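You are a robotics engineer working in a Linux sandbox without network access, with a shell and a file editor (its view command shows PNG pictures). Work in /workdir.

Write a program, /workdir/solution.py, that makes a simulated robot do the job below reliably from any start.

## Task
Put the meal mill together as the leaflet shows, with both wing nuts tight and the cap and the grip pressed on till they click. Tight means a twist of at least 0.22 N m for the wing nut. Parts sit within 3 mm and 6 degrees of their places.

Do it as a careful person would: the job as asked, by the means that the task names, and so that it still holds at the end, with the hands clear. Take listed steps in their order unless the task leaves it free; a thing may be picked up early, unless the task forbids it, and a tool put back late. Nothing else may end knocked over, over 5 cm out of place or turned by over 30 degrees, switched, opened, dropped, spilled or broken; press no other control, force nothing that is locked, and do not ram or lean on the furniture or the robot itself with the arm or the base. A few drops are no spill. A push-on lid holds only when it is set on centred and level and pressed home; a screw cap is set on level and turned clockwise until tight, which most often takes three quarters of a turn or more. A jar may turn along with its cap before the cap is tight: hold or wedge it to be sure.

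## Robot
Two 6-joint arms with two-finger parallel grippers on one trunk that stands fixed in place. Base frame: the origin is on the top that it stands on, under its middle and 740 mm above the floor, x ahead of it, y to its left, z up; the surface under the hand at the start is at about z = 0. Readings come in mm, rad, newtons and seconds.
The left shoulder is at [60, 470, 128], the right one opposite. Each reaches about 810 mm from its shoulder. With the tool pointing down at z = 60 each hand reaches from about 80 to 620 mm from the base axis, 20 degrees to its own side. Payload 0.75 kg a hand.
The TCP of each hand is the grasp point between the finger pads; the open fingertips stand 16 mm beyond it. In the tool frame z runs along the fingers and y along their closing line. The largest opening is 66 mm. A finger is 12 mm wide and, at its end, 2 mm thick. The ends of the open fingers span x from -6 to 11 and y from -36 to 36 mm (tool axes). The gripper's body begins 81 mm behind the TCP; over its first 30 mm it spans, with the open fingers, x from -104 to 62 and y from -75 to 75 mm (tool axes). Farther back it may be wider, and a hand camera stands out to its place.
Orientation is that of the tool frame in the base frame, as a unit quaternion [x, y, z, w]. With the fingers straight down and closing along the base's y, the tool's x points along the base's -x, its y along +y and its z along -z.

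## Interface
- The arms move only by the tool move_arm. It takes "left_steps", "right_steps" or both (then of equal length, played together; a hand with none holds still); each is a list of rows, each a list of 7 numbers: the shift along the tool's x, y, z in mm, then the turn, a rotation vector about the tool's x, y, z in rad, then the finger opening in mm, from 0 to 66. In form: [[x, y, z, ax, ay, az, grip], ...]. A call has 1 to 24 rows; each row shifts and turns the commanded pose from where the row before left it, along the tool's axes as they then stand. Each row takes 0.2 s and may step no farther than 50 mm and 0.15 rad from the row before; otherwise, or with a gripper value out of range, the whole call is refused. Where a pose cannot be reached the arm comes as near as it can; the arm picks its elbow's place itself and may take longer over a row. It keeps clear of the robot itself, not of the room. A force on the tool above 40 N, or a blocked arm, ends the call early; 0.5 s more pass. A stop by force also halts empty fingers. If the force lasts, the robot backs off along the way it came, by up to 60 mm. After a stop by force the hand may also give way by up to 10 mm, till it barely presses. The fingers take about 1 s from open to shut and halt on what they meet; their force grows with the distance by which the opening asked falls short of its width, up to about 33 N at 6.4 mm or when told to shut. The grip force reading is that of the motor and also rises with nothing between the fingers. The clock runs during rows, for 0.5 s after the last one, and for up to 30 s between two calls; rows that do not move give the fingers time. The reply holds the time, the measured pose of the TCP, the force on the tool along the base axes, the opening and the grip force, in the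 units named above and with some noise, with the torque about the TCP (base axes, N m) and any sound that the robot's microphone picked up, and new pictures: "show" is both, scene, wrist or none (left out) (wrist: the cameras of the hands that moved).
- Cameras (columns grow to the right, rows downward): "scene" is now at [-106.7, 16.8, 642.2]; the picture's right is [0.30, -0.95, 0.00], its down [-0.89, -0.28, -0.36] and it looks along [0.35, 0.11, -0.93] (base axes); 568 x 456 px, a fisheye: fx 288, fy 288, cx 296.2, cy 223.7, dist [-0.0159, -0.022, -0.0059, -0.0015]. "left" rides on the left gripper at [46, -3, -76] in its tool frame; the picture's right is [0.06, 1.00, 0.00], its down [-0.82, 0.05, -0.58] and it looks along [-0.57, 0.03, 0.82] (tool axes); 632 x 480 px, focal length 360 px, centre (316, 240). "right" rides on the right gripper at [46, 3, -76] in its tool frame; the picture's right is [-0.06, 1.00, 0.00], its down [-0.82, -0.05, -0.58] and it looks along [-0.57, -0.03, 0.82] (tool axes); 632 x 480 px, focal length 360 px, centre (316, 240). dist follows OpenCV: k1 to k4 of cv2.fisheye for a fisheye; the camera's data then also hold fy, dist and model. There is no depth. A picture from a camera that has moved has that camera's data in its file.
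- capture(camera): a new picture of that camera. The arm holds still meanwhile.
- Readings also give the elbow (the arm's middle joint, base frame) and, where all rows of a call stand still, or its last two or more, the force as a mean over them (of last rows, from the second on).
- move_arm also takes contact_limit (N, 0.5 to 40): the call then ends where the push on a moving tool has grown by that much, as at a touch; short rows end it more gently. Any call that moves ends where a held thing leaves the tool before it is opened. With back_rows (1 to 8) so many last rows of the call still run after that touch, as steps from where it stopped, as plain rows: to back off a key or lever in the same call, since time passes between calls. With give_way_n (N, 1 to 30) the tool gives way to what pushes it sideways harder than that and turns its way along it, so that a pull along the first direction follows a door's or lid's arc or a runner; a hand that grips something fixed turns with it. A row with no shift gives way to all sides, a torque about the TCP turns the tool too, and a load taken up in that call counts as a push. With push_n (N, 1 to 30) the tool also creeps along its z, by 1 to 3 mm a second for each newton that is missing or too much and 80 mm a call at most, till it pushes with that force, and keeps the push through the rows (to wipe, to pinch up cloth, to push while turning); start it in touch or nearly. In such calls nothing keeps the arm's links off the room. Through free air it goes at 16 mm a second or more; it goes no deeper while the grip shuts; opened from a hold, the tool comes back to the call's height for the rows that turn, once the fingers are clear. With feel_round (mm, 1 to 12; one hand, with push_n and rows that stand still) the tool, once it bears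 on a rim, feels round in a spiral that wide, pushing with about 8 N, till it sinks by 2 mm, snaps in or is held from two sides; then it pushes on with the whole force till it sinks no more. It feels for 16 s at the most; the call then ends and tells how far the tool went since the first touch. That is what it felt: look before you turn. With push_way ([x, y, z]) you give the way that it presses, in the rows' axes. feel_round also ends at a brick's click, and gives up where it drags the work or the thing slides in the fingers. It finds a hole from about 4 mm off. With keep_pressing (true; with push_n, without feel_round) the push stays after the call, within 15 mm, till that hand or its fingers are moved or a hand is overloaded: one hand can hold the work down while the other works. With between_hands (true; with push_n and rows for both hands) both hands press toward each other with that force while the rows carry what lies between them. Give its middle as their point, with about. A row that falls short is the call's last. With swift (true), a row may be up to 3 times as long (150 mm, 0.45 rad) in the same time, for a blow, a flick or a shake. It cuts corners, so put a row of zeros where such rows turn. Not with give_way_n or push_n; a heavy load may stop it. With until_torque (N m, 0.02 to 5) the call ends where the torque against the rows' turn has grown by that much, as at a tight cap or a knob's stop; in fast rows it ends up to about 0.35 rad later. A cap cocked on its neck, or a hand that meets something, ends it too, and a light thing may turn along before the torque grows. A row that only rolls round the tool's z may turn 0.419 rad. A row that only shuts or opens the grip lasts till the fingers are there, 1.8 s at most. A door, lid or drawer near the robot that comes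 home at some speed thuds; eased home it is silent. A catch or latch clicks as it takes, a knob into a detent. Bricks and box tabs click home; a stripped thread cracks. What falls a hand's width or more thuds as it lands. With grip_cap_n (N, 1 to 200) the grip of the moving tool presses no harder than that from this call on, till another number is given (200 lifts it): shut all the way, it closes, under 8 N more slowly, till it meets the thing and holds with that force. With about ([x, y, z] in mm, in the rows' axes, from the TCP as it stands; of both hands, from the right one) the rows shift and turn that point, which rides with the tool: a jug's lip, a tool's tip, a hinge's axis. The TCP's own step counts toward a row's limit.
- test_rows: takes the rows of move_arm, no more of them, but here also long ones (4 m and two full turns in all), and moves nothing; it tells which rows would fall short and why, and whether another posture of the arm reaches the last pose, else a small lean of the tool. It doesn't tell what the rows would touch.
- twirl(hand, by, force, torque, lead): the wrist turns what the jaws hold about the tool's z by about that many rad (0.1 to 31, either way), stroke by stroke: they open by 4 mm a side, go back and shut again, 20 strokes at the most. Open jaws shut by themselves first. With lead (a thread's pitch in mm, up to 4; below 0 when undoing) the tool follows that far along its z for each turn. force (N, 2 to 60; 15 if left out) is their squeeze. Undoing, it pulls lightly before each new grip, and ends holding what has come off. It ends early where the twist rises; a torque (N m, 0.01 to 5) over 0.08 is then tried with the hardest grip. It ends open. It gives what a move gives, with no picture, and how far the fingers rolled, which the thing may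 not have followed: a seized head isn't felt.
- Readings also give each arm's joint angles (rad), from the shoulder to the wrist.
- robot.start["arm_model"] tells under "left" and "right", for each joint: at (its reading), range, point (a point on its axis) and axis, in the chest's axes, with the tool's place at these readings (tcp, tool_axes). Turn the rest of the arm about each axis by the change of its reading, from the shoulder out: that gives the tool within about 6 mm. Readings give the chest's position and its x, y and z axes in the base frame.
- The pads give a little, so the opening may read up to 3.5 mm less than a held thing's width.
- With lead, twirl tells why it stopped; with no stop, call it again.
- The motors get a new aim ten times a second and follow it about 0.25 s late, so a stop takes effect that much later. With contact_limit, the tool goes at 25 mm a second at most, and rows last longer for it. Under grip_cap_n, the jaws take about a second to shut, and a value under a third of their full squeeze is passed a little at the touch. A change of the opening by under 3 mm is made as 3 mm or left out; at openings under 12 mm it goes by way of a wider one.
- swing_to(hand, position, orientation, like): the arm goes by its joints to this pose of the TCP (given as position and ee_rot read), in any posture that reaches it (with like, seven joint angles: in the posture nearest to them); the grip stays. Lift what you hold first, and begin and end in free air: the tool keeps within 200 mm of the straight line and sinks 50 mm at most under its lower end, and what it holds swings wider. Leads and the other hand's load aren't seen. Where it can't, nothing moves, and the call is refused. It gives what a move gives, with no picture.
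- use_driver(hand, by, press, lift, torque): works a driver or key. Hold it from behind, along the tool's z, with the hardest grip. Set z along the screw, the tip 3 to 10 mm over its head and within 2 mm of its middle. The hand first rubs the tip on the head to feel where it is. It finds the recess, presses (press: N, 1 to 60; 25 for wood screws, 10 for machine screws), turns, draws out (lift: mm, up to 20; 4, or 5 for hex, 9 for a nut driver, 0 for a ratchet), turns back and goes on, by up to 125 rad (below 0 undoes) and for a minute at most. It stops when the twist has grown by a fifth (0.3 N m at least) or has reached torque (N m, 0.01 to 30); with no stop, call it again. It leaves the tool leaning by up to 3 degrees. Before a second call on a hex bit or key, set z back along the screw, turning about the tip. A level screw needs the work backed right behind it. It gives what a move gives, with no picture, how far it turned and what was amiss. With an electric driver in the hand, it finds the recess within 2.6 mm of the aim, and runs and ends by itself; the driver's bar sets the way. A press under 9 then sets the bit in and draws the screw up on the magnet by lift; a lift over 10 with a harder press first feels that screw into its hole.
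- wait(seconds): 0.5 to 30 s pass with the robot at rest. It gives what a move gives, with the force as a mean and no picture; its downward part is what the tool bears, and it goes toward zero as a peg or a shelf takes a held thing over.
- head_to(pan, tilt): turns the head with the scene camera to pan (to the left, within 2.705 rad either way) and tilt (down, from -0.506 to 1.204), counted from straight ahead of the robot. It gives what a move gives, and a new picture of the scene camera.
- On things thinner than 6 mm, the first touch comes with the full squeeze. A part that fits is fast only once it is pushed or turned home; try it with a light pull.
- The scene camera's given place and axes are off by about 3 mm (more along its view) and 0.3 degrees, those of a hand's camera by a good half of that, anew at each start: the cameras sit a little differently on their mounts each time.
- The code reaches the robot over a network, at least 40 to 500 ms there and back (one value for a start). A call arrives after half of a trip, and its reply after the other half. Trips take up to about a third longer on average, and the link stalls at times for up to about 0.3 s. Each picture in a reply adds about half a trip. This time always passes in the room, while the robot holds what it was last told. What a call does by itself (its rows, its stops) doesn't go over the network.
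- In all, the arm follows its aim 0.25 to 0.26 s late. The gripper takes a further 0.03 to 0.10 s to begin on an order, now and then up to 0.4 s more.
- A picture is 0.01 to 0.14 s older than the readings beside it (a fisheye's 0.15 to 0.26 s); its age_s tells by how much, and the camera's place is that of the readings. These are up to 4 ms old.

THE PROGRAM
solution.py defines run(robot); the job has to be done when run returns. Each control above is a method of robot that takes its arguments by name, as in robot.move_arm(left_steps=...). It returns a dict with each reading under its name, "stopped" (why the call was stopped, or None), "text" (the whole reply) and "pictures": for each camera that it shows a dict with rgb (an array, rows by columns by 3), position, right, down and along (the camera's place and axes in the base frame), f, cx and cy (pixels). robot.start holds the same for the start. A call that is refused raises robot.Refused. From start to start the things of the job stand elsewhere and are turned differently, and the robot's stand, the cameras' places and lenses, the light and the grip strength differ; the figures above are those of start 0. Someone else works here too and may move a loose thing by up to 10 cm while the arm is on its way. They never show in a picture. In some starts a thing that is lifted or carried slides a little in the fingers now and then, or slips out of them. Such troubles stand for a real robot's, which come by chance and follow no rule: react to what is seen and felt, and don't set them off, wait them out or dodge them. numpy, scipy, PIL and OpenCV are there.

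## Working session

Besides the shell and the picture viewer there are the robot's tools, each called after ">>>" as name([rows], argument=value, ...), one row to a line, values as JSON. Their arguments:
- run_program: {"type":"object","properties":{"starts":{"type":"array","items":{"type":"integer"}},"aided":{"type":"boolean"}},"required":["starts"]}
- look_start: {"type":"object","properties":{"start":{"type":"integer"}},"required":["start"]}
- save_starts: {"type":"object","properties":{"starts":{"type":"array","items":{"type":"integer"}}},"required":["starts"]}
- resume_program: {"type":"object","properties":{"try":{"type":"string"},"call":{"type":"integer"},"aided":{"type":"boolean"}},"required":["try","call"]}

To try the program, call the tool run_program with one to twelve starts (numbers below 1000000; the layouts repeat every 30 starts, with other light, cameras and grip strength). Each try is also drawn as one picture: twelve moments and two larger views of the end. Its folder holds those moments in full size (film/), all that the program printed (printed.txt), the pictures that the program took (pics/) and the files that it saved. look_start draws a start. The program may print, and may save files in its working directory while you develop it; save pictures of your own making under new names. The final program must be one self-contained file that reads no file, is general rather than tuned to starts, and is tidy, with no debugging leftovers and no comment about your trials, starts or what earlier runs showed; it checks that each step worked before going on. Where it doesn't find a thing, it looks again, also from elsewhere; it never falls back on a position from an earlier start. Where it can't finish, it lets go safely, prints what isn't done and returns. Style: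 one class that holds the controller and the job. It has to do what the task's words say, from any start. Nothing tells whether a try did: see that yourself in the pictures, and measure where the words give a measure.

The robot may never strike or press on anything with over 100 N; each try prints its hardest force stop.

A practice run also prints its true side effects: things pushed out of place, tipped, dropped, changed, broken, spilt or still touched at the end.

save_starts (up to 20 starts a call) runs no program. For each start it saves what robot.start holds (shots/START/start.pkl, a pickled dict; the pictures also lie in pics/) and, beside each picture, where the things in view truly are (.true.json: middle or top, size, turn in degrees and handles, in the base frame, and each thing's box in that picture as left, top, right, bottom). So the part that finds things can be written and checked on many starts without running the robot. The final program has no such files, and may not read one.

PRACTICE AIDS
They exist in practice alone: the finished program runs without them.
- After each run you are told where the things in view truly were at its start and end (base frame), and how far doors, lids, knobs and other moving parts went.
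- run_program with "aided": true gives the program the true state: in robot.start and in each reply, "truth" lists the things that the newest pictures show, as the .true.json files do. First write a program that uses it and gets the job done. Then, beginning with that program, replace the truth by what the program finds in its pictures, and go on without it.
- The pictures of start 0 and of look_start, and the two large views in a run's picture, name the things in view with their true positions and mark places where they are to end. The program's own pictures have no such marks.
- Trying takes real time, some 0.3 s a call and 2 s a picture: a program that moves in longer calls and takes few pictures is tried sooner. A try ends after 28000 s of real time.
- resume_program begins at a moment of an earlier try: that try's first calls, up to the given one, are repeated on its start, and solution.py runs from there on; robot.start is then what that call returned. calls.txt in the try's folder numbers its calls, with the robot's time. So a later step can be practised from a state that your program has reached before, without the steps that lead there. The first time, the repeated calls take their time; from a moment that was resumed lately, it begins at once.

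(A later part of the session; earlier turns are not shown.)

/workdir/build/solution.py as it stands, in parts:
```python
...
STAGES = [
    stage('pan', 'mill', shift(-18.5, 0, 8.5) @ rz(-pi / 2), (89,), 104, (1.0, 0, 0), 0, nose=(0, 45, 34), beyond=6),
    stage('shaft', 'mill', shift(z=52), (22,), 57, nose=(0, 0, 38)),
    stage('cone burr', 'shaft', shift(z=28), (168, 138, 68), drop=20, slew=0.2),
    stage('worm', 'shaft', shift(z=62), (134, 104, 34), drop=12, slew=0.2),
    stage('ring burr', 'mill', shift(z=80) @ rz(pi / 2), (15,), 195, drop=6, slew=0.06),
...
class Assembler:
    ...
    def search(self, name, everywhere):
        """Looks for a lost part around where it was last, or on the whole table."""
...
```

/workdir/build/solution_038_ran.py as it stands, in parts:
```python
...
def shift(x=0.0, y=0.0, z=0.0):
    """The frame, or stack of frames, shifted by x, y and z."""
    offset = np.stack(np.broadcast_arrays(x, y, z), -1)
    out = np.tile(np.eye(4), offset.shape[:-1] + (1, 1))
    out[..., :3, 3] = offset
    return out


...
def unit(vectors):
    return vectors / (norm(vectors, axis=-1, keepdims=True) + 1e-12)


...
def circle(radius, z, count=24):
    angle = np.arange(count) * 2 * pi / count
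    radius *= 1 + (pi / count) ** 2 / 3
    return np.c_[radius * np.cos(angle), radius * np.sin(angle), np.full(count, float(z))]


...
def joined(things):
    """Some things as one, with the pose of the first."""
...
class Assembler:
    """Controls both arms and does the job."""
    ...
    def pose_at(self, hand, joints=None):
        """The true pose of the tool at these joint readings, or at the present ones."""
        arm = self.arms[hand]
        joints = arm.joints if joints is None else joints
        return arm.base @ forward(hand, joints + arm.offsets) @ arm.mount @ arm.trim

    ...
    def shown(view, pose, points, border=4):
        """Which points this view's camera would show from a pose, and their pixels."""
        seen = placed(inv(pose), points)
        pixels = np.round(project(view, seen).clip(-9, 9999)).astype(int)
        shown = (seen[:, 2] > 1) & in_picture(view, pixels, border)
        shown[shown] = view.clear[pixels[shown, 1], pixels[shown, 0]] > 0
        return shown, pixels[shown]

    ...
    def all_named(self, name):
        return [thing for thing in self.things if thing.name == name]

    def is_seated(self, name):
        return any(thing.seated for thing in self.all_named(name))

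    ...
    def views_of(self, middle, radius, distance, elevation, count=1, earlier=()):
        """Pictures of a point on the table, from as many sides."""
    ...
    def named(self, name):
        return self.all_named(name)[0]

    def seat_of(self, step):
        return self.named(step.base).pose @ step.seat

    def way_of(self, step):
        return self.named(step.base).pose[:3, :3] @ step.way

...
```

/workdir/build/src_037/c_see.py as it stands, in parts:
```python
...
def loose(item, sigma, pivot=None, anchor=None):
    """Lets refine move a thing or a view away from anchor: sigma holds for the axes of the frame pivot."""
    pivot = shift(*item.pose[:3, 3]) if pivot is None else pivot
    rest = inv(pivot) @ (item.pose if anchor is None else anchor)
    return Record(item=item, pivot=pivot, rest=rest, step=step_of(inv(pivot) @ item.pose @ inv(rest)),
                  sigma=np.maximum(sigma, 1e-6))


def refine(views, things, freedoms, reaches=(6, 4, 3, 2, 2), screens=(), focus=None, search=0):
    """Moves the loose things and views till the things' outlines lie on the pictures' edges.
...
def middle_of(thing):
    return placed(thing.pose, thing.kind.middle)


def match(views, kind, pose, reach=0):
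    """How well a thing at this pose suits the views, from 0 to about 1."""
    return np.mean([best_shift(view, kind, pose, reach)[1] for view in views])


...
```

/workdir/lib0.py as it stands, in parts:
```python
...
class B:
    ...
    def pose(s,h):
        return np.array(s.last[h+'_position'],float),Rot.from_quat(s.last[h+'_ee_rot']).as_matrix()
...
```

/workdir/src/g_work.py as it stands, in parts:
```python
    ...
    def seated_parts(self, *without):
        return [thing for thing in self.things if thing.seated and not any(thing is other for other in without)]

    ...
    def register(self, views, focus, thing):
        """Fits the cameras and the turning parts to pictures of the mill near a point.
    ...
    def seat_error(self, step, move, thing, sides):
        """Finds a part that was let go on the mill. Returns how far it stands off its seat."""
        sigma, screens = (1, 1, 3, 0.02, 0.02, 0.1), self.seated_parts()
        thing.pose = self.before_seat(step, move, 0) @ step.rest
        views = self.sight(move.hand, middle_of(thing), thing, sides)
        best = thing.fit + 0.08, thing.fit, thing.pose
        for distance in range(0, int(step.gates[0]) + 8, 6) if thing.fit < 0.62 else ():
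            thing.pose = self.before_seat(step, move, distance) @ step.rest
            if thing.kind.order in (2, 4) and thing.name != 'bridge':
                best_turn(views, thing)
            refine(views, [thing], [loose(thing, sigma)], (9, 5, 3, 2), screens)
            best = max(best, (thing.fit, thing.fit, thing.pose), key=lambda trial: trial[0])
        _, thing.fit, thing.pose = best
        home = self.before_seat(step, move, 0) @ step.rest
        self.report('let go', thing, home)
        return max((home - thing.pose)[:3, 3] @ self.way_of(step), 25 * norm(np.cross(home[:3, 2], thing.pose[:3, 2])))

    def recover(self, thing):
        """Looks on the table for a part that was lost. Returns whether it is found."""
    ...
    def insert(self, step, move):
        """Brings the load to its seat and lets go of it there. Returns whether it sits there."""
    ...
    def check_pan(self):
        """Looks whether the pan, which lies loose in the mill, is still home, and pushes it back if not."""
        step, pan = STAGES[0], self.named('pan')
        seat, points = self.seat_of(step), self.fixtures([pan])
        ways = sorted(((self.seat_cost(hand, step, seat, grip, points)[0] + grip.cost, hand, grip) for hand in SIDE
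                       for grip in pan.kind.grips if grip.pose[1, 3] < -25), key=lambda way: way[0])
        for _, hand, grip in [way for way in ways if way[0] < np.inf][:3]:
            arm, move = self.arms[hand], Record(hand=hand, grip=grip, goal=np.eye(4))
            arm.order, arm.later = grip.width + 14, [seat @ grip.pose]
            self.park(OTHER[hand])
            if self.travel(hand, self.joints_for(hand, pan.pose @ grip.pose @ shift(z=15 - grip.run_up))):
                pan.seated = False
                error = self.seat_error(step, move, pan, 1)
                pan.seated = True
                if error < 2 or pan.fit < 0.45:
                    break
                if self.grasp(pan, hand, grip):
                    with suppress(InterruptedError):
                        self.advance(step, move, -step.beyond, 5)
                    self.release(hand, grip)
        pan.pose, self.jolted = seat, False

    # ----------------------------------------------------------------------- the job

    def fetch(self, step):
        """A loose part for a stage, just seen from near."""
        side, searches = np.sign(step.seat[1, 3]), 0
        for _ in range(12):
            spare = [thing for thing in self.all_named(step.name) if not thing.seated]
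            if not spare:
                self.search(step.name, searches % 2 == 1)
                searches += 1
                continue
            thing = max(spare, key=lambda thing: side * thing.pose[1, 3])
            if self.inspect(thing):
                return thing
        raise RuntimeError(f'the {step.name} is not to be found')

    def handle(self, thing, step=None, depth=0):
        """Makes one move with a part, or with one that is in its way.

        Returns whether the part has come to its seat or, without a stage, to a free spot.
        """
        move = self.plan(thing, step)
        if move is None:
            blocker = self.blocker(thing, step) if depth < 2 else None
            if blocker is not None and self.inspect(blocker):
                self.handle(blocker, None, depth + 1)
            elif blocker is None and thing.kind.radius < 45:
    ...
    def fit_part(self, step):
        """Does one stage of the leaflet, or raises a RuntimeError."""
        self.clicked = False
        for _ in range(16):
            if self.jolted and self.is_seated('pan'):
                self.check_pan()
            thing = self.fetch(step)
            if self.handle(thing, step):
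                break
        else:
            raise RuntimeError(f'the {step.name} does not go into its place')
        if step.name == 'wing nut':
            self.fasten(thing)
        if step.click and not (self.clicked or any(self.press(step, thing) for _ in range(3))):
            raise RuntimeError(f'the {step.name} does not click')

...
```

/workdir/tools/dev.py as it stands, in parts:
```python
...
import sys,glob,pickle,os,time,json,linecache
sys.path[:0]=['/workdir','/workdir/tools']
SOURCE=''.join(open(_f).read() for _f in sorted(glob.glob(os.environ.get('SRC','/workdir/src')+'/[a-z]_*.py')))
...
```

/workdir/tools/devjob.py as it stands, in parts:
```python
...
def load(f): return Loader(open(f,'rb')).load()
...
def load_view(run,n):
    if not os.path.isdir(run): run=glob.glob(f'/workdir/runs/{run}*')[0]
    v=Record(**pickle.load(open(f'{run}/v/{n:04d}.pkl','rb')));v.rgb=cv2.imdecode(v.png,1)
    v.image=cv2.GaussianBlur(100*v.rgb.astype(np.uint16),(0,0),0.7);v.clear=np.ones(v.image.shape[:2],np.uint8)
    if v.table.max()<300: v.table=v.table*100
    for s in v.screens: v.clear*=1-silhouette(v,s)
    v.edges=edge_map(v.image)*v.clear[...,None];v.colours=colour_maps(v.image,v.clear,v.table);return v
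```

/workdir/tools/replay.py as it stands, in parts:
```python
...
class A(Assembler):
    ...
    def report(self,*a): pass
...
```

>>> resume_program(try="040_start163", call=558, aided=true)

```text
start 163: the program ran to its end; ended at 1241 s after 1 calls; force stops 0; side effects: quern spacer1 is still touched; picture: runs/041_start163/film.png
truly, at the start (base frame, mm): meal pan middle [221.0, -137.0, 17.0], turned 151.0 degrees; mill shaft middle [255.0, 280.0, 104.0], turned -68.0 degrees; cone burr middle [444.0, 59.0, 17.0], turned 110.0 degrees; ring burr middle [89.0, -261.0, 14.0], turned -173.0 degrees; feed worm middle [187.0, -368.0, 16.0], turned -160.0 degrees; hopper middle [419.0, 265.0, 33.0], turned -100.0 degrees; spacer middle [162.0, 387.0, 10.0], turned 41.0 degrees; spacer middle [166.0, 255.0, 10.0], turned 75.0 degrees; bridge middle [522.0, -163.0, 17.0], turned -53.0 degrees; bush middle [532.0, 52.0, 11.0], turned -67.0 degrees; setting ring middle [450.0, -321.0, 7.0], turned 50.0 degrees; crank middle [329.0, -138.0, 23.0], turned -88.0 degrees; wing nut middle [455.0, 488.0, 8.0], turned 13.0 degrees; wing nut middle [273.0, 83.0, 16.0], turned -63.0 degrees; crank grip middle [387.0, 480.0, 15.0], turned -90.0 degrees; shaft cap middle [302.0, -290.0, 10.0], turned 49.0 degrees
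truly, at the end (base frame, mm): meal pan middle [321.0, 71.0, 25.0], turned -90.0 degrees; mill shaft middle [340.0, 70.0, 150.0], turned -89.0 degrees; cone burr middle [340.0, 70.0, 97.0], turned -179.0 degrees; ring burr middle [340.0, 70.0, 94.0], turned -90.0 degrees; feed worm middle [340.0, 70.0, 130.0], turned 91.0 degrees; hopper middle [341.0, 70.0, 132.0], turned -90.0 degrees; spacer middle [340.0, -3.0, 179.0], turned -141.0 degrees; spacer middle [340.0, 144.0, 175.0], turned 91.0 degrees; bridge middle [522.0, -163.0, 17.0], turned -53.0 degrees; bush middle [532.0, 52.0, 11.0], turned -67.0 degrees; setting ring middle [450.0, -321.0, 7.0], turned 50.0 degrees; crank middle [329.0, -138.0, 23.0], turned -88.0 degrees; wing nut middle [455.0, 488.0, 8.0], turned 13.0 degrees; wing nut middle [218.0, 169.0, 11.0], turned 91.0 degrees; crank grip middle [387.0, 480.0, 15.0], turned -90.0 degrees; shaft cap middle [302.0, -290.0, 10.0], turned 49.0 degrees
{'stopped': None, 'clock': 1240.8, 'left_position': [334.1, 2.2, 188.7], 'left_ee_rot': [0.939, -0.031, 0.341, -0.021], 'left_wrist_force': [-0.5, 1.0, 1.5], 'left_moment': [0.05, 0.08, -0.08], 'left_opening': 16.6, 'left_finger_force': 33.1, 'left_elbow': [116.9, 284.3, 364.0]}
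[('hopper', [341.0, 70.0, 132.0], 0), ('spacer', [340.0, -3.0, 179.0], 0), ('spacer', [340.0, 144.0, 175.0], 0)]
```

>>> resume_program(try="040_start163", call=563, aided=true)

```text
start 163: the program ran to its end; ended at 1246 s after 1 calls; force stops 0; side effects: none; picture: runs/042_start163/film.png
truly, at the start (base frame, mm): meal pan middle [221.0, -137.0, 17.0], turned 151.0 degrees; mill shaft middle [255.0, 280.0, 104.0], turned -68.0 degrees; cone burr middle [444.0, 59.0, 17.0], turned 110.0 degrees; ring burr middle [89.0, -261.0, 14.0], turned -173.0 degrees; feed worm middle [187.0, -368.0, 16.0], turned -160.0 degrees; hopper middle [419.0, 265.0, 33.0], turned -100.0 degrees; spacer middle [162.0, 387.0, 10.0], turned 41.0 degrees; spacer middle [166.0, 255.0, 10.0], turned 75.0 degrees; bridge middle [522.0, -163.0, 17.0], turned -53.0 degrees; bush middle [532.0, 52.0, 11.0], turned -67.0 degrees; setting ring middle [450.0, -321.0, 7.0], turned 50.0 degrees; crank middle [329.0, -138.0, 23.0], turned -88.0 degrees; wing nut middle [455.0, 488.0, 8.0], turned 13.0 degrees; wing nut middle [273.0, 83.0, 16.0], turned -63.0 degrees; crank grip middle [387.0, 480.0, 15.0], turned -90.0 degrees; shaft cap middle [302.0, -290.0, 10.0], turned 49.0 degrees
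truly, at the end (base frame, mm): meal pan middle [321.0, 71.0, 25.0], turned -90.0 degrees; mill shaft middle [340.0, 70.0, 150.0], turned -89.0 degrees; cone burr middle [340.0, 70.0, 97.0], turned -179.0 degrees; ring burr middle [340.0, 70.0, 94.0], turned -89.0 degrees; feed worm middle [340.0, 70.0, 130.0], turned 91.0 degrees; hopper middle [340.0, 70.0, 132.0], turned -89.0 degrees; spacer middle [340.0, -4.0, 175.0], turned 156.0 degrees; spacer middle [392.0, 287.0, 8.0], turned -128.0 degrees; bridge middle [522.0, -163.0, 17.0], turned -53.0 degrees; bush middle [532.0, 52.0, 11.0], turned -67.0 degrees; setting ring middle [450.0, -321.0, 7.0], turned 50.0 degrees; crank middle [329.0, -138.0, 23.0], turned -88.0 degrees; wing nut middle [455.0, 488.0, 8.0], turned 13.0 degrees; wing nut middle [218.0, 169.0, 11.0], turned 91.0 degrees; crank grip middle [387.0, 480.0, 15.0], turned -90.0 degrees; shaft cap middle [302.0, -290.0, 10.0], turned 49.0 degrees
{'stopped': None, 'clock': 1246.0, 'left_position': [308.5, 4.8, 217.4], 'left_ee_rot': [0.94, -0.029, 0.34, -0.02], 'left_wrist_force': [0.4, -0.8, -4.0], 'left_moment': [-0.09, -0.03, 0.0], 'left_opening': 26.7, 'left_finger_force': 0.0, 'left_elbow': [105.9, 292.3, 372.0]}
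[('hopper', [340.0, 70.0, 132.0], 0), ('spacer', [340.0, -4.0, 175.0], 0), ('spacer', [392.0, 287.0, 8.0], 90)]
```

```bash
cd /workdir; ls runs | tail -3
```

```text
040_start88
041_start163
042_start163
```

```bash
cd /workdir && cp build/solution_040.py solution.py && python - <<'E'
import glob,re,numpy as np,collections
D=collections.defaultdict(list)
for f in sorted(glob.glob('runs/03[67]_*/log.txt')):
    st=None;last={}
    for l in open(f):
        if l.startswith('STAGE'): st=l.split(None,1)[1].strip()
        m=re.search(r'let go\s+d=\[(.*?)\] r=\[(.*?)\] fit (\S+)',l)
        if m: last[st]=[*map(float,m[1].split()),*map(float,m[2].split()),float(m[3])]
    for k,v in last.items(): D[k].append(v)
np.set_printoptions(suppress=True,precision=2,linewidth=200)
for k,v in D.items():
    v=np.array(v);t=np.hypot(v[:,3],v[:,4])
    print('%-16s n=%d dz %.1f..%.1f  lateral max %.1f  tilt max %.1f fit min %.2f'%(k,len(v),v[:,2].min(),v[:,2].max(),np.hypot(v[:,0],v[:,1]).max(),t.max(),v[:,6].min()))
print(np.array(D['8 bridge']))
E
```

```text
0 pan            n=20 dz -0.1..0.0  lateral max 2.5  tilt max 0.1 fit min 0.61
1 shaft          n=20 dz -0.7..1.7  lateral max 1.1  tilt max 0.5 fit min 0.63
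2 cone burr      n=20 dz -0.9..0.8  lateral max 0.9  tilt max 1.0 fit min 0.53
3 worm           n=19 dz -1.8..2.0  lateral max 0.9  tilt max 1.7 fit min 0.55
4 ring burr      n=19 dz -2.6..3.7  lateral max 1.1  tilt max 0.6 fit min 0.27
5 hopper         n=19 dz -2.1..-1.3  lateral max 1.3  tilt max 0.2 fit min 0.67
6 spacer         n=19 dz -2.2..-0.9  lateral max 1.3  tilt max 1.5 fit min 0.58
7 spacer         n=19 dz -2.0..-0.8  lateral max 1.0  tilt max 0.6 fit min 0.63
8 bridge         n=19 dz -2.3..-0.3  lateral max 1.6  tilt max 1.0 fit min 0.62
9 bush           n=19 dz -2.1..-0.8  lateral max 1.1  tilt max 1.1 fit min 0.57
10 wing nut      n=19 dz -2.9..-0.8  lateral max 0.9  tilt max 0.9 fit min 0.65
11 wing nut      n=19 dz -2.9..-1.2  lateral max 1.2  tilt max 0.8 fit min 0.49
12 setting ring  n=19 dz -1.6..-0.5  lateral max 1.5  tilt max 1.2 fit min 0.72
13 crank         n=19 dz -2.6..-1.1  lateral max 1.7  tilt max 1.5 fit min 0.66
14 grip          n=19 dz -3.0..0.6  lateral max 2.6  tilt max 5.4 fit min 0.57
15 cap           n=19 dz -2.0..1.1  lateral max 2.2  tilt max 1.1 fit min 0.22
[[-0.    0.5  -1.6   0.1   0.    0.2   0.73]
 [-0.   -0.7  -1.1   0.1  -0.1  -0.2   0.84]
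 [-0.8   0.   -2.3  -0.   -0.6  -0.    0.74]
 [ 0.6  -0.2  -1.3  -0.1   0.    0.1   0.71]
 [-0.2  -1.1  -1.3  -0.5   0.3   0.1   0.79]
 [-0.   -0.4  -1.1   0.1   0.2  -0.    0.93]
 [-0.3  -0.   -1.4   0.    0.1   0.2   0.9 ]
 [ 0.2   0.4  -1.4  -0.1   0.1  -0.4   0.75]
 [-1.4   0.5  -1.4  -0.    0.3   0.    0.75]
 [ 0.2  -0.6  -1.6   0.1   0.2  -0.2   0.76]
 [ 0.2  -0.6  -1.    0.1   0.    0.1   0.86]
 [ 0.2  -0.3  -1.3  -0.1  -0.5   0.3   0.78]
 [-0.4   0.4  -0.5   0.6  -0.1   0.3   0.94]
 [ 0.3  -0.3  -0.3   1.    0.1  -0.4   0.74]
 [ 0.4  -0.3  -1.3  -0.1   0.4  -0.    0.82]
 [-0.   -0.2  -1.5   0.1  -0.2   0.1   0.86]
 [ 0.7   0.2  -1.   -0.    0.1  -0.1   0.86]
 [ 0.   -0.7  -1.2   0.    0.3  -0.3   0.76]
 [-0.4  -1.6  -1.4  -0.1   0.9  -0.4   0.62]]
```

```bash
cd /workdir && grep -n "^def " src/c_see.py && sed -n '/^def match/,/^def locate/p' src/c_see.py | head -120; sed -n '/^def refine/,/^def [a-z_]*(/p' src/c_see.py; sed -n 120,200p tools/devjob.py | cut -c1-240; cat tools/replay.py | cut -c1-220
```

```text
10:def camera_pose(picture):
16:def project(view, points):
25:def pixels_of(view, points):
29:def ground(view, pixels, z=0.0):
41:def in_picture(view, pixels, border=4):
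46:def facing(mesh, pose):
53:def hidden(points, triangles):
71:def outline(view, mesh, pose, screens=(), spacing=3.0):
95:def find_edges(view, line, reach):
112:def loose(item, sigma, pivot=None, anchor=None):
120:def refine(views, things, freedoms, reaches=(6, 4, 3, 2, 2), screens=(), focus=None, search=0):
179:def improve(views, thing, sigma, pivot, hops, screens=()):
200:def find_slid(views, load, pinch, sigma, screens):
213:def hops_for(kind, *steps):
219:def edge_map(image):
228:def silhouette(view, triangles):
236:def shift_scores(view, kind, pose, reach, covers=()):
263:def best_shift(view, kind, pose, reach, covers=()):
270:def best_offset(views, thing, screens):
282:def above(values, limit, softness=0.08):
286:def colour_maps(image, clear, table):
302:def scale_at(view, point):
307:def middle_of(thing):
311:def match(views, kind, pose, reach=0):
316:def agreement(view, mesh, pose):
323:def best_turn(views, thing):
330:def locate(views, thing, starts, reach, sigma, level=True, keep=2, slack=0.0):
360:def resting_poses(kind, x, y, z=0.0, step=20, rests=None):
369:def leaning_poses(thing, rises=(6, 12, 20)):
381:def sample(view, layer, points):
387:def cover(view, thing, level=-1.0):
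394:def explain(view, thing):
402:def colour_vote(views, colour, points):
413:def footprint(kind, pose):
424:def likely_spots(kind, votes, cells, count):
def match(views, kind, pose, reach=0):
    """How well a thing at this pose suits the views, from 0 to about 1."""
    return np.mean([best_shift(view, kind, pose, reach)[1] for view in views])


def agreement(view, mesh, pose):
    """How much of a mesh's outline at this pose the picture bears out, less how much it does not."""
    line = outline(view, mesh, pose, view.screens, 2.0)
    (nx, ny), (x, y) = line.normals.T, np.round(line.pixels).astype(int).T
    return ((view.edges[y, x] / 255 * np.c_[nx * nx - ny * ny, 2 * nx * ny]).sum(1).clip(-0.1, 0.35) - 0.03).sum()


def best_turn(views, thing):
    """Turns a thing about its own axis to where its lugs, ears or corners suit the views best."""
    kind = thing.kind
    poses = thing.pose @ rz(np.arange(0, 2 * pi / kind.order, min(0.1, 2.0 / kind.radius)))
    thing.pose = max(poses, key=lambda pose: sum(agreement(view, kind.mesh, pose) for view in views))


def locate(views, thing, starts, reach, sigma, level=True, keep=2, slack=0.0):
def refine(views, things, freedoms, reaches=(6, 4, 3, 2, 2), screens=(), focus=None, search=0):
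    """Moves the loose things and views till the things' outlines lie on the pictures' edges.

    Edges near the point focus count most. With search, each outline is first sought as a
    whole within so many pixels. Each thing is left with its count of outline points and
    the share of them that fit.
    """
    prior = np.concatenate([free.sigma for free in freedoms]) ** -2.0
    for whole, reach in [(True, search)] * (search > 0) + [(False, reach) for reach in reaches]:
        matches = []
        for view in views:
            faces = [(t, facing(t.kind.mesh, inv(view.pose) @ t.pose)) for t in (*things, *screens)]
            for thing in things:
                covers = [f for t, f in faces if t is not thing]
                line = outline(view, thing.kind.mesh, thing.pose, [*view.screens, *covers],
                               max(3.0, 1.4 * scale_at(view, thing.pose[:3, 3])))
                if whole:
                    offset, score = best_shift(view, thing.kind, thing.pose, reach, covers)
                    matches.append((view, thing, line, line.pixels + offset, np.full(len(line.pixels), score)))
                elif len(line.points):
                    matches.append((view, thing, line, *find_edges(view, line, reach)))
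        scale = max(0.5, reach / 4)
        for _ in range(3):
            for thing in things:
                thing.count = thing.hits = 0
            normal, pull = np.diag(prior), prior * np.concatenate([free.step for free in freedoms])
            for view, thing, line, goal, weight in matches:
                world = placed(thing.pose, line.points)
                miss = ((pixels_of(view, world + np.r_[np.zeros((1, 3)), 0.01 * np.eye(3)][:, None]) - goal)
                        * line.normals).sum(2)
                miss, slope = miss[0], (miss[1:] - miss[0]).T / 0.01
                jacobian = np.zeros((len(miss), len(freedoms), 6))
                for i, free in enumerate(freedoms):
                    if free.item is thing or free.item is view:
                        push = slope @ free.pivot[:3, :3] * (1 if free.item is thing else -1)
                        lever = placed(inv(free.pivot), world) - free.step[:3]
                        jacobian[:, i] = np.c_[push, np.cross(lever, push)]
                jacobian = jacobian.reshape(len(miss), len(prior))
                trust = weight / (1 + (miss / scale) ** 2) ** 2 / (3 * scale**2)
                if focus is not None:
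                    trust /= 1 + (norm(world - focus, axis=1) / 60) ** 2
                # Blur makes a thing look a little thicker or thinner, which tells nothing of its place.
                swell = (slope * (line.outward @ thing.pose[:3, :3].T)).sum(1)
                weighted = trust[:, None] * (jacobian - np.outer(swell, (trust * swell) @ jacobian)
                                             / (trust @ swell**2 + 0.12**-2))
                normal += weighted.T @ jacobian
                pull += weighted.T @ miss
                thing.count += len(miss)
                thing.hits += weight[abs(miss) < 0.9].sum()
            for free, change in zip(freedoms, np.linalg.solve(normal, pull).reshape(-1, 6)):
                free.step = free.step - change
                free.item.pose = free.pivot @ nudge(free.step) @ free.rest
    for thing in things:
        thing.fit = thing.hits / max(thing.count, 20)


WAYS_IN = (((6, 4, 3, 2), 0), ((20, 14, 10, 7, 5, 3, 2), 0), ((7, 5, 3, 2), 22))


def improve(views, thing, sigma, pivot, hops, screens=()):
        D=load(f);self.floor=0.0;vars(self).update(D['state']);self.robot.n=D['n'];self.reply=self.robot.start
def load_view(run,n):
    if not os.path.isdir(run): run=glob.glob(f'/workdir/runs/{run}*')[0]
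    v=Record(**pickle.load(open(f'{run}/v/{n:04d}.pkl','rb')));v.rgb=cv2.imdecode(v.png,1)
    v.image=cv2.GaussianBlur(100*v.rgb.astype(np.uint16),(0,0),0.7);v.clear=np.ones(v.image.shape[:2],np.uint8)
    if v.table.max()<300: v.table=v.table*100
    for s in v.screens: v.clear*=1-silhouette(v,s)
    v.edges=edge_map(v.image)*v.clear[...,None];v.colours=colour_maps(v.image,v.clear,v.table);return v
"replay.py pattern stages out [module] : replays the logged sights, errors against the truth"
from serr import *
class A(Assembler):
    def look(self,c): return self.V[0]
    def side_views(self,hand,*a):
        for v in self.V[1:]:
            r=[c for c in self.calls if c['n']<v.n][-1]['reply'];self.arms[hand].joints=backward(hand,reading_pose(r,hand));v.other_tool=self.pose_at(hand)
        return self.V[1:]
    def report(self,*a): pass
def true_mill(d):
    t=open(d+'/log.txt').read();m=re.findall(r'mill shaft \[\s*(-?\d+)\s+(-?\d+)\s+150\] y-?\d+ t0',t)
    return shift(*np.round(np.median(np.array(m,float),0)))
LAST=[None,None,None]
def replay(d,st,ns,cls=A):
    a=cls.__new__(cls);vars(a).update(load(d+f'/ck_{st}.pkl')['state']);step=STAGES[st]
    a.calls=pickle.load(open(d+'/calls.pkl','rb'));a.V=V=[load_view(d,n) for n in ns];p0=V[0].pose0
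    a.things=[Record(name=n,kind=KINDS[n],pose=p,seated=s) for n,p,s in V[0].before];a.mill=a.named('mill')
    for arm in a.arms.values(): arm.trim=np.eye(4);arm.load=None
    for v in V: a.arms[v.camera].joints=v.joints;v.pose=a.pose_at(v.camera)@a.arms[v.camera].lens
    h=V[0].camera;arm=a.arms[h];t=min((t for t in a.things if t.name==step.name and not t.seated),key=lambda t:norm(middle_of(t)-p0[:3,3]))
    arm.load=t;prev=None
    for n in range(ns[0]-1,0,-1):
        if os.path.exists(f'{d}/v/{n:04d}.pkl'):
            r=raw(d,n)
            if r['camera']==h: prev=r;break
    after=raw(d,ns[0]);P=min((p for n,p,s in after['after'] if n==step.name and not s),key=lambda p:norm(p[:3,3]-p0[:3,3]))
    arm.held=arm.lens@inv(after['pose'])@P;t.pose=a.pose_at(h)@arm.held
    gate=min(step.gates,key=lambda g:abs(g+7-(a.seat_of(step)-t.pose)[:3,3]@a.way_of(step)))
    focus=placed(a.seat_of(step)@shift(*(-gate*step.seat[:3,:3].T@step.way)),step.nose)
    a.carry=LAST[2] if LAST[0]==(d,st,h) and 0<ns[0]-LAST[1]<16 else None
    t0=time.time();a.sight(h,focus);LAST[:]=(d,st,h),ns[-1],arm.trim;T=V[-1].truth;M=true_mill(d);mid=placed(inv(a.mill.pose),middle_of(t))
    c=[placed(inv(M),x['centre']) for x in (T['things'] if isinstance(T,dict) else T or []) if NAME.get(x['name'],x['name'])==step.name]
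    e=min((mid-x for x in c),key=norm) if c else np.full(3,np.nan)
    return a,t,e,time.time()-t0
if __name__=='__main__':
    cls=A
    if len(sys.argv)>4: exec(open(sys.argv[4]).read())
    want=eval(sys.argv[2]);out=[]
    for d,st,pitch,ns,fit in sights(sys.argv[1]):
        if st in want and len(ns)>1 and st>1:
            try: a,t,e,dt=replay(d,st,ns,cls)
            except Exception as x: print('ERR',d,ns,repr(x));continue
            out.append((d.split('/')[-1],st,pitch,ns,t.fit,e,dt,step_of(a.arms[a.V[0].camera].trim)))
            pickle.dump(out,open(sys.argv[3],'wb'))
```

```bash
cd /workdir && export OMP_NUM_THREADS=1 OPENBLAS_NUM_THREADS=1 && sed -n '/^def shift_scores/,/^def best_offset/p;/^def colour_maps/,/^def scale_at/p' src/c_see.py && cat > tools/there.py <<'E'
"how well a spacer at its seat suits saved views, where it is there and where not"
from devjob import *
out=[]
for d in sorted(glob.glob('/workdir/runs/037_*'))[int(sys.argv[1])::2]:
    a=Assembler.__new__(Assembler);vars(a).update(load(d+'/ck_8.pkl')['state'])
    n5,n6,n7,n8,n9=[load(d+f'/ck_{i}.pkl')['n'] for i in (5,6,7,8,9)]
    for f in sorted(glob.glob(d+'/v/*.pkl')):
        n=int(f[-8:-4])
        if not n6-8<n<n9: continue
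        v=load_view(d,n)
        if v.camera=='scene': continue
        things=[Record(name=m,kind=KINDS[m],pose=p,seated=s) for m,p,s in v.before]
        for step in STAGES[6:8]:
            a.things=[Record(**vars(t)) for t in things];a.mill=a.named('mill')
            seat=a.seat_of(step);t=Record(name='spacer',kind=KINDS['spacer'],pose=seat,seated=True);mid=middle_of(t)
            v.pose=a.pose_at(v.camera,v.joints)@a.arms[v.camera].lens if 0 else v.pose0
            if norm(v.pose[:3,3]-mid)>300 or not a.shown(v,v.pose,mid+circle(12,0,8),15)[0].all(): continue
            near=[x for x in a.things if x.name=='spacer' and norm(middle_of(x)-mid)<8]
            if any(not x.seated for x in near) or any(x.name=='bridge' and norm(middle_of(x)-mid)<130 for x in a.things): continue
            there=bool(near);a.things=[x for x in a.things if not any(x is y for y in near)]+[t]
            if not a.is_seated('hopper'): 
                h=a.named('hopper')
                if norm((h.pose-a.seat_of(STAGES[5]))[:3,3])>8: continue
                h.seated=True
            groups=a.register([v],mid,t)
            m=match([v],t.kind,t.pose,3)
            refine([v],[t],[loose(t,(1,1,1,0.01,0.01,0.01))],(4,3,2),groups)
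            el=np.degrees(np.arcsin(unit(v.pose[:3,3]-mid)[2]))
            print(d[-7:],n,'THERE' if there else 'bare','dist %d el %d match %.2f fit %.2f count %d'%(norm(v.pose[:3,3]-mid),el,m,t.fit,t.count),flush=True)
E
cd tools && (timeout 500 python there.py 0 > /tmp/th0.txt 2>&1 & timeout 500 python there.py 1 > /tmp/th1.txt 2>&1; wait); cat /tmp/th0.txt /tmp/th1.txt | grep -c .; cat /tmp/th0.txt /tmp/th1.txt | grep THERE | sort -k9 -n | head -30;  cat /tmp/th0.txt /tmp/th1.txt | grep bare | sort -k9 -n -r | head -14; tail -3 /tmp/th0.txt
```

```text
def shift_scores(view, kind, pose, reach, covers=()):
    """How well a thing at this pose matches the picture, for each shift of up to reach pixels.

    The match counts the edges and, for a kind that has a colour, how that fills it.
    """
    line = outline(view, kind.mesh, pose, [*view.screens, *covers], spacing=2.0)
    if len(line.pixels) < 12:
        return np.zeros((2 * reach + 1,) * 2, np.float32)
    spots = np.round(line.pixels).astype(int)
    low, size = spots.min(0) - 4, np.ptp(spots, axis=0) + 9
    nx, ny = line.normals.T
    pattern = np.zeros((size[1], size[0], 3), np.float32)
    np.add.at(pattern, tuple((spots - low).T[::-1]), np.c_[nx * nx - ny * ny, 2 * nx * ny, 0 * nx] / len(nx))

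    def window(layer, grow):
        return cv2.warpAffine(layer, np.c_[np.eye(2), grow - low], tuple(map(int, size + 2 * grow)))

    layers = np.dstack([window(view.edges, reach), window(view.colours.get(kind.colour, view.clear), reach)])
    if kind.colour:
        mask, clear = window(silhouette(view, facing(kind.paint, inv(view.pose) @ pose)), 0), window(view.clear, 0)
        inside = cv2.erode(mask, np.ones((3, 3))) * clear
        around = (cv2.dilate(mask, np.ones((7, 7))) - mask) * clear
        pattern[..., 2] = inside / (inside.sum() + 1) - around / (around.sum() + 1)
        pattern *= np.float32([0.62, 0.62, 0.38])
    return cv2.matchTemplate(layers / np.float32(255), pattern, cv2.TM_CCORR) * min(1.0, line.shown / 0.6) ** 0.5


def best_shift(view, kind, pose, reach, covers=()):
    """The shift in pixels at which a thing at this pose matches the picture best, and how well."""
    scores = shift_scores(view, kind, pose, reach, covers)
    y, x = np.unravel_index(scores.argmax(), scores.shape)
    return np.array([x - reach, y - reach], float) * scores.any(), max(0.0, scores[y, x])


def best_offset(views, thing, screens):
def colour_maps(image, clear, table):
    """How well each pixel matches each of the things' colours, judged against the table's."""
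    colour = (image + np.float32(300)) / np.float32(table + 300)
    value = colour.max(2)
    coarse = cv2.resize(np.where(clear > 0, value, 1), None, fx=0.1, fy=0.1, interpolation=cv2.INTER_AREA)
    value /= cv2.resize(percentile_filter(coarse, 70, 21).clip(0.6, 1.5), value.shape[::-1])
    green, blue = colour[..., 1] / colour[..., 0], colour[..., 2] / colour[..., 1]
    grey = above(green + 0.35 * (0.38 - value).clip(0), 0.87) * above(blue, 0.82)
    warm = above(green, 0.56) * above(0.9, green)
    maps = {'dark': grey * above(0.58, value, 0.25), 'steel': grey * above(0.86, value, 0.2),
            'gold': above(green, 0.56) * above(0.6, blue, 0.14), 'red': above(0.56, green),
            'wood': warm * above(blue, 0.54) * above(0.84, blue) * above(value, 0.58, 0.2),
            'brown': warm * above(blue, 0.66) * above(0.8, value, 0.2)}
    return {name: (255 * match * clear).astype(np.uint8) for name, match in maps.items()}


def scale_at(view, point):
95
start36 588 THERE dist 210 el 24 match 0.16 fit 0.91 count 22
start36 569 THERE dist 237 el 37 match 0.30 fit 0.95 count 40
start36 591 THERE dist 227 el 33 match 0.34 fit 0.62 count 35
start36 575 THERE dist 172 el 24 match 0.59 fit 0.90 count 90
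start50 480 bare dist 235 el 33 match 0.22 fit 0.06 count 34
start50 452 bare dist 221 el 27 match 0.19 fit 0.10 count 24
start50 463 bare dist 241 el 35 match 0.14 fit 0.05 count 38
start38 679 bare dist 222 el 14 match 0.14 fit 0.29 count 54
start34 477 bare dist 184 el 16 match 0.13 fit 0.28 count 68
start59 474 bare dist 182 el 16 match 0.12 fit 0.27 count 67
start50 461 bare dist 225 el 29 match 0.12 fit 0.01 count 29
start36 572 bare dist 226 el 14 match 0.11 fit 0.22 count 54
start50 434 bare dist 238 el 35 match 0.10 fit 0.02 count 35
start58 479 bare dist 183 el 15 match 0.08 fit 0.23 count 68
start38 618 bare dist 192 el 17 match 0.08 fit 0.29 count 66
start38 570 bare dist 189 el 18 match 0.08 fit 0.27 count 67
start38 546 bare dist 183 el 17 match 0.08 fit 0.25 count 69
start39 458 bare dist 248 el 15 match 0.07 fit 0.20 count 34
start58 429 bare dist 278 el 14 match 0.00 fit 0.35 count 43
start58 479 bare dist 183 el 15 match 0.08 fit 0.23 count 68
start58 482 bare dist 227 el 15 match 0.00 fit 0.26 count 55
```

```bash
cd /workdir && cat /tmp/th0.txt /tmp/th1.txt | awk '{print $3}' | sort | uniq -c; grep -v -E "bare|THERE" /tmp/th0.txt /tmp/th1.txt | head; cat /tmp/th0.txt /tmp/th1.txt | grep bare | sort -k11 -n -r | head -8; cat /tmp/th0.txt /tmp/th1.txt | grep bare | awk '$7>38' | head -20; sed -n '/^STAGE 7/,/^STAGE 9/p' runs/037_start33/log.txt | cut -c1-200 | head -50
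```

```text
      4 THERE
     91 bare
start59 405 bare dist 187 el 17 match 0.00 fit 0.35 count 67
start58 429 bare dist 278 el 14 match 0.00 fit 0.35 count 43
start36 504 bare dist 190 el 18 match 0.05 fit 0.35 count 66
start35 588 bare dist 230 el 16 match 0.00 fit 0.33 count 53
start50 468 bare dist 233 el 16 match 0.00 fit 0.32 count 52
start42 466 bare dist 278 el 14 match 0.00 fit 0.31 count 44
start38 590 bare dist 189 el 17 match 0.05 fit 0.31 count 66
start34 480 bare dist 226 el 15 match 0.03 fit 0.31 count 53
start38 676 bare dist 144 el 73 match 0.02 fit 0.06 count 84
start36 569 bare dist 149 el 73 match 0.06 fit 0.06 count 85
start50 434 bare dist 146 el 72 match 0.03 fit 0.08 count 85
start50 463 bare dist 148 el 70 match 0.03 fit 0.07 count 87
STAGE 7 spacer
   642 inspect spacer         d=[ 0.4  0.2 -0.1] r=[-0.   0.   4.8] fit 0.76 sc 0.67 open [65.7, 66.0] [640, 642]
  plan spacer left pitch -44 final True moves 1 drop 0 to [0. 0. 0.] 0.7s
   647 pre-grasp              d=[-0.5  2.6 -0.7] r=[-0.  0.  0.] fit 0.68 sc 0.60 open [49.8, 66.0] [647]
   649 grasp                  d=[-0.7  0.2 -1.2] r=[ 0.   0.  -0.2] fit 0.00 sc 0.00 open [49.8, 66.0] 
   652 in hand                d=[-0.6 -2.3  0.1] r=[-0.1  0.3  0. ] fit 0.71 sc 0.60 open [15.8, 66.0] [652]
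      views [(-38, 82), (103, 8), (148, 18)] shaft lean [-0. -0.] yaw 90 trim [-0.7 -0.6  0.4]
   663 sighted                d=[-0.4  0.2  0.4] r=[ 0.7 -0.   0.5] fit 0.63 sc 0.60 open [15.8, 66.0] [658, 660, 663]
   665 settled                d=[-0.6 -0.2  0. ] r=[-0.3 -0.  -0.1] fit 0.63 sc 0.60 open [15.8, 66.0] 
   671    hold moved 0.1      d=[-0. -0. -0.] r=[0.  0.1 0. ] fit 0.65 sc 0.60 open [15.8, 66.0] [671]
   671 gate 43/0 short 25.6   d=[  0.5   0.9 -17.9] r=[-0.8 -0.4 -0.1] fit 0.65 sc 0.60 open [15.8, 66.0] 
   680    hold moved 0.2      d=[-0.  -0.  -0.2] r=[ 0.1  0.2 -0. ] fit 0.52 sc 0.60 open [15.8, 66.0] [680]
   680 gate 43/1 short 1.6    d=[  0.2   0.9 -41.9] r=[-0.1 -0.1 -0.2] fit 0.52 sc 0.60 open [15.8, 66.0] 
      views [(-39, 81), (148, 8)] shaft lean [-0.  0.] yaw 2 trim [-0.1 -0.7  0.7]
   685 let go                 d=[-0.1  0.5 -1.3] r=[-0.3  0.1 -0.3] fit 0.63 sc 0.60 open [26.7, 66.0] [683, 685]
      TRUE mill shaft [340 -30 150] y-1 t0 ; spacer [ 340 -104  175] y-53 t0 ; spacer [340  44 175] y41 t0
CHECKPOINT 8 call 685 real 1663 (robot 1279) clock 1656
STAGE 8 bridge
   692 inspect bridge         d=[-0.9 -1.2 -0.6] r=[ 0.1 -0.  -0.2] fit 0.65 sc 0.71 open [26.7, 66.0] [689, 692]
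  plan bridge right pitch -24 final True moves 1 drop 0 to [0. 0. 0.] 0.2s
   696 pre-grasp              d=[ 0.4 -0.6 -1.1] r=[-0.3 -0.   0. ] fit 0.80 sc 0.84 open [26.7, 60.1] [696]
   698 grasp                  d=[-0.5  0.5 -0.2] r=[-0.1  0.3  0. ] fit 0.00 sc 0.00 open [26.7, 60.1] 
   701 in hand                d=[ 0.4 -0.6 -1.3] r=[-0.7  0.1 -0. ] fit 0.77 sc 0.84 open [26.7, 27.7] [701]
      views [(-102, 77)] shaft lean [ 0. -0.] yaw 2 trim [-0.4 -0.   0.9]
   706 sighted                d=[ 0.7  1.6 -4.3] r=[-0.1  0.1  0.2] fit 0.74 sc 0.84 open [26.7, 27.7] [706]
   708 settled                d=[-0.4  0.3 -0.5] r=[ 0.1  0.1 -0.1] fit 0.74 sc 0.84 open [26.7, 27.7] 
   712    hold moved 0.8      d=[-0.1 -0.2 -0.7] r=[-0.5 -0.2  0.1] fit 0.73 sc 0.84 open [26.7, 27.7] [712]
   712 gate 63/0 short 0.5    d=[ 0.1 -0.5 -8.5] r=[ 0.  -0.  -0.1] fit 0.73 sc 0.84 open [26.7, 27.7] 
   721    hold moved 0.3      d=[ 0.1 -0.  -0. ] r=[ 0.3  0.  -0.1] fit 0.85 sc 0.84 open [26.7, 27.7] [721]
   721 gate 23/0 short 2.0    d=[ -0.1  -1.9 -21.5] r=[ 0.4 -0.4 -0.1] fit 0.85 sc 0.84 open [26.7, 27.7] 
      views [(-100, 79), (-28, 9)] shaft lean [0. 0.] yaw 88 trim [-0.3  0.3  0.6]
   727 let go                 d=[ 0.2 -0.6 -1.6] r=[ 0.1  0.2 -0.2] fit 0.76 sc 0.84 open [65.7, 37.6] [724, 727]
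      TRUE mill shaft [340 -30 150] y-1 t0 ; bridge [340 -30 190] y90 t0
CHECKPOINT 9 call 727 real 1750 (robot 1348) clock 1753
STAGE 9 bush
```

```bash
cd /workdir && export OMP_NUM_THREADS=1 OPENBLAS_NUM_THREADS=1 && cp -r src build/src_040 && python - <<'E'
import sys;sys.path.insert(0,'/workdir/tools');from ed import *
sub('g_work','''        return max((home - thing.pose)[:3, 3] @ self.way_of(step), 25 * norm(np.cross(home[:3, 2], thing.pose[:3, 2])))
''','''        tilt = norm(np.cross(home[:3, 2], thing.pose[:3, 2]))
        return max((home - thing.pose)[:3, 3] @ self.way_of(step), tilt * (50 if thing.name == 'bridge' else 25))
''')
sub('g_work','''        pan.pose, self.jolted = seat, False
''','''        pan.pose, self.jolted = seat, False

    def is_gone(self, thing):
        """Whether close pictures from several sides all miss a seated part in its place."""
        views, middle, others = [], middle_of(thing), joined(self.seated_parts(thing))
        for _ in range(3):
            views = self.views_of(middle, 22, 160, 48, earlier=views)
            for view in views[-1:]:
                seen, camera = Record(**vars(thing)), loose(view, (1, 1, 1, 0.004, 0.004, 0.004), shift(*middle))
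                refine([view], [others], [camera], (9, 6, 4, 3, 2), [thing], middle)
                refine([view], [seen], [loose(seen, (1, 1, 1, 0.01, 0.01, 0.01))], (6, 4, 3, 2), [others])
                self.report('there? %d' % seen.count, seen, thing.pose)
                if seen.fit > 0.45:
                    return False
        return len(views) > 1

    def check_spacers(self):
        """Returns whether the spacers, which sit loose on the posts, are still there. One that is not is put back."""
        for step in (step for step in STAGES if step.name == 'spacer'):
            spacer = min(self.all_named(step.name), key=lambda thing: norm((thing.pose - self.seat_of(step))[:3, 3]))
            if self.is_gone(spacer):
                print('a spacer has come off its post')
                if not self.recover(spacer):
                    raise RuntimeError('a spacer is lost')
                self.fit_part(step)
                return False
        return True
''')
sub('g_work','''                self.check_pan()
            thing = self.fetch(step)
''','''                self.check_pan()
            if step.name == 'bridge' and not self.check_spacers():
                continue
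            thing = self.fetch(step)
''')
E
python tools/build.py | grep -v lathe; grep -n "CHECKPOINT [5-9] " runs/037_start*/log.txt | grep "CHECKPOINT 8"; sed -n '/^def joined/,/^$/p;/^def loose/,/^$/p' src/*.py
```

```text
unused globals ['run']
no such attribute set() never used {'run', '__init__'}
lines 2588 long []
runs/037_start33/log.txt:226:CHECKPOINT 8 call 685 real 1663 (robot 1279) clock 1656
runs/037_start34/log.txt:161:CHECKPOINT 8 call 495 real 1177 (robot 880) clock 1097
runs/037_start35/log.txt:215:CHECKPOINT 8 call 711 real 1578 (robot 1195) clock 1520
runs/037_start36/log.txt:185:CHECKPOINT 8 call 593 real 1510 (robot 1156) clock 1518
runs/037_start38/log.txt:231:CHECKPOINT 8 call 695 real 1539 (robot 1192) clock 1406
runs/037_start39/log.txt:193:CHECKPOINT 8 call 571 real 1330 (robot 1000) clock 1199
runs/037_start42/log.txt:178:CHECKPOINT 8 call 539 real 1303 (robot 985) clock 1232
runs/037_start50/log.txt:184:CHECKPOINT 8 call 561 real 1221 (robot 921) clock 1133
runs/037_start58/log.txt:160:CHECKPOINT 8 call 496 real 1224 (robot 930) clock 1167
runs/037_start59/log.txt:158:CHECKPOINT 8 call 492 real 1135 (robot 835) clock 1030
def joined(things):
    """Some things as one, with the pose of the first."""
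    parts = [(inv(things[0].pose) @ thing.pose, thing.kind.mesh) for thing in things]
    starts = np.cumsum([0] + [len(mesh.corners) for _, mesh in parts])
    columns = zip(*((placed(pose, mesh.corners), mesh.triangles + start, mesh.edges + start,
                     mesh.normals @ pose[:3, :3].T, mesh.sharp) for (pose, mesh), start in zip(parts, starts)))
    mesh = Record(**dict(zip(('corners', 'triangles', 'edges', 'normals', 'sharp'), map(np.concatenate, columns))))
    return Record(kind=Record(mesh=mesh, paint=None, colour=None), pose=things[0].pose)

def loose(item, sigma, pivot=None, anchor=None):
    """Lets refine move a thing or a view away from anchor: sigma holds for the axes of the frame pivot."""
    pivot = shift(*item.pose[:3, 3]) if pivot is None else pivot
    rest = inv(pivot) @ (item.pose if anchor is None else anchor)
    return Record(item=item, pivot=pivot, rest=rest, step=step_of(inv(pivot) @ item.pose @ inv(rest)),
                  sigma=np.maximum(sigma, 1e-6))
```

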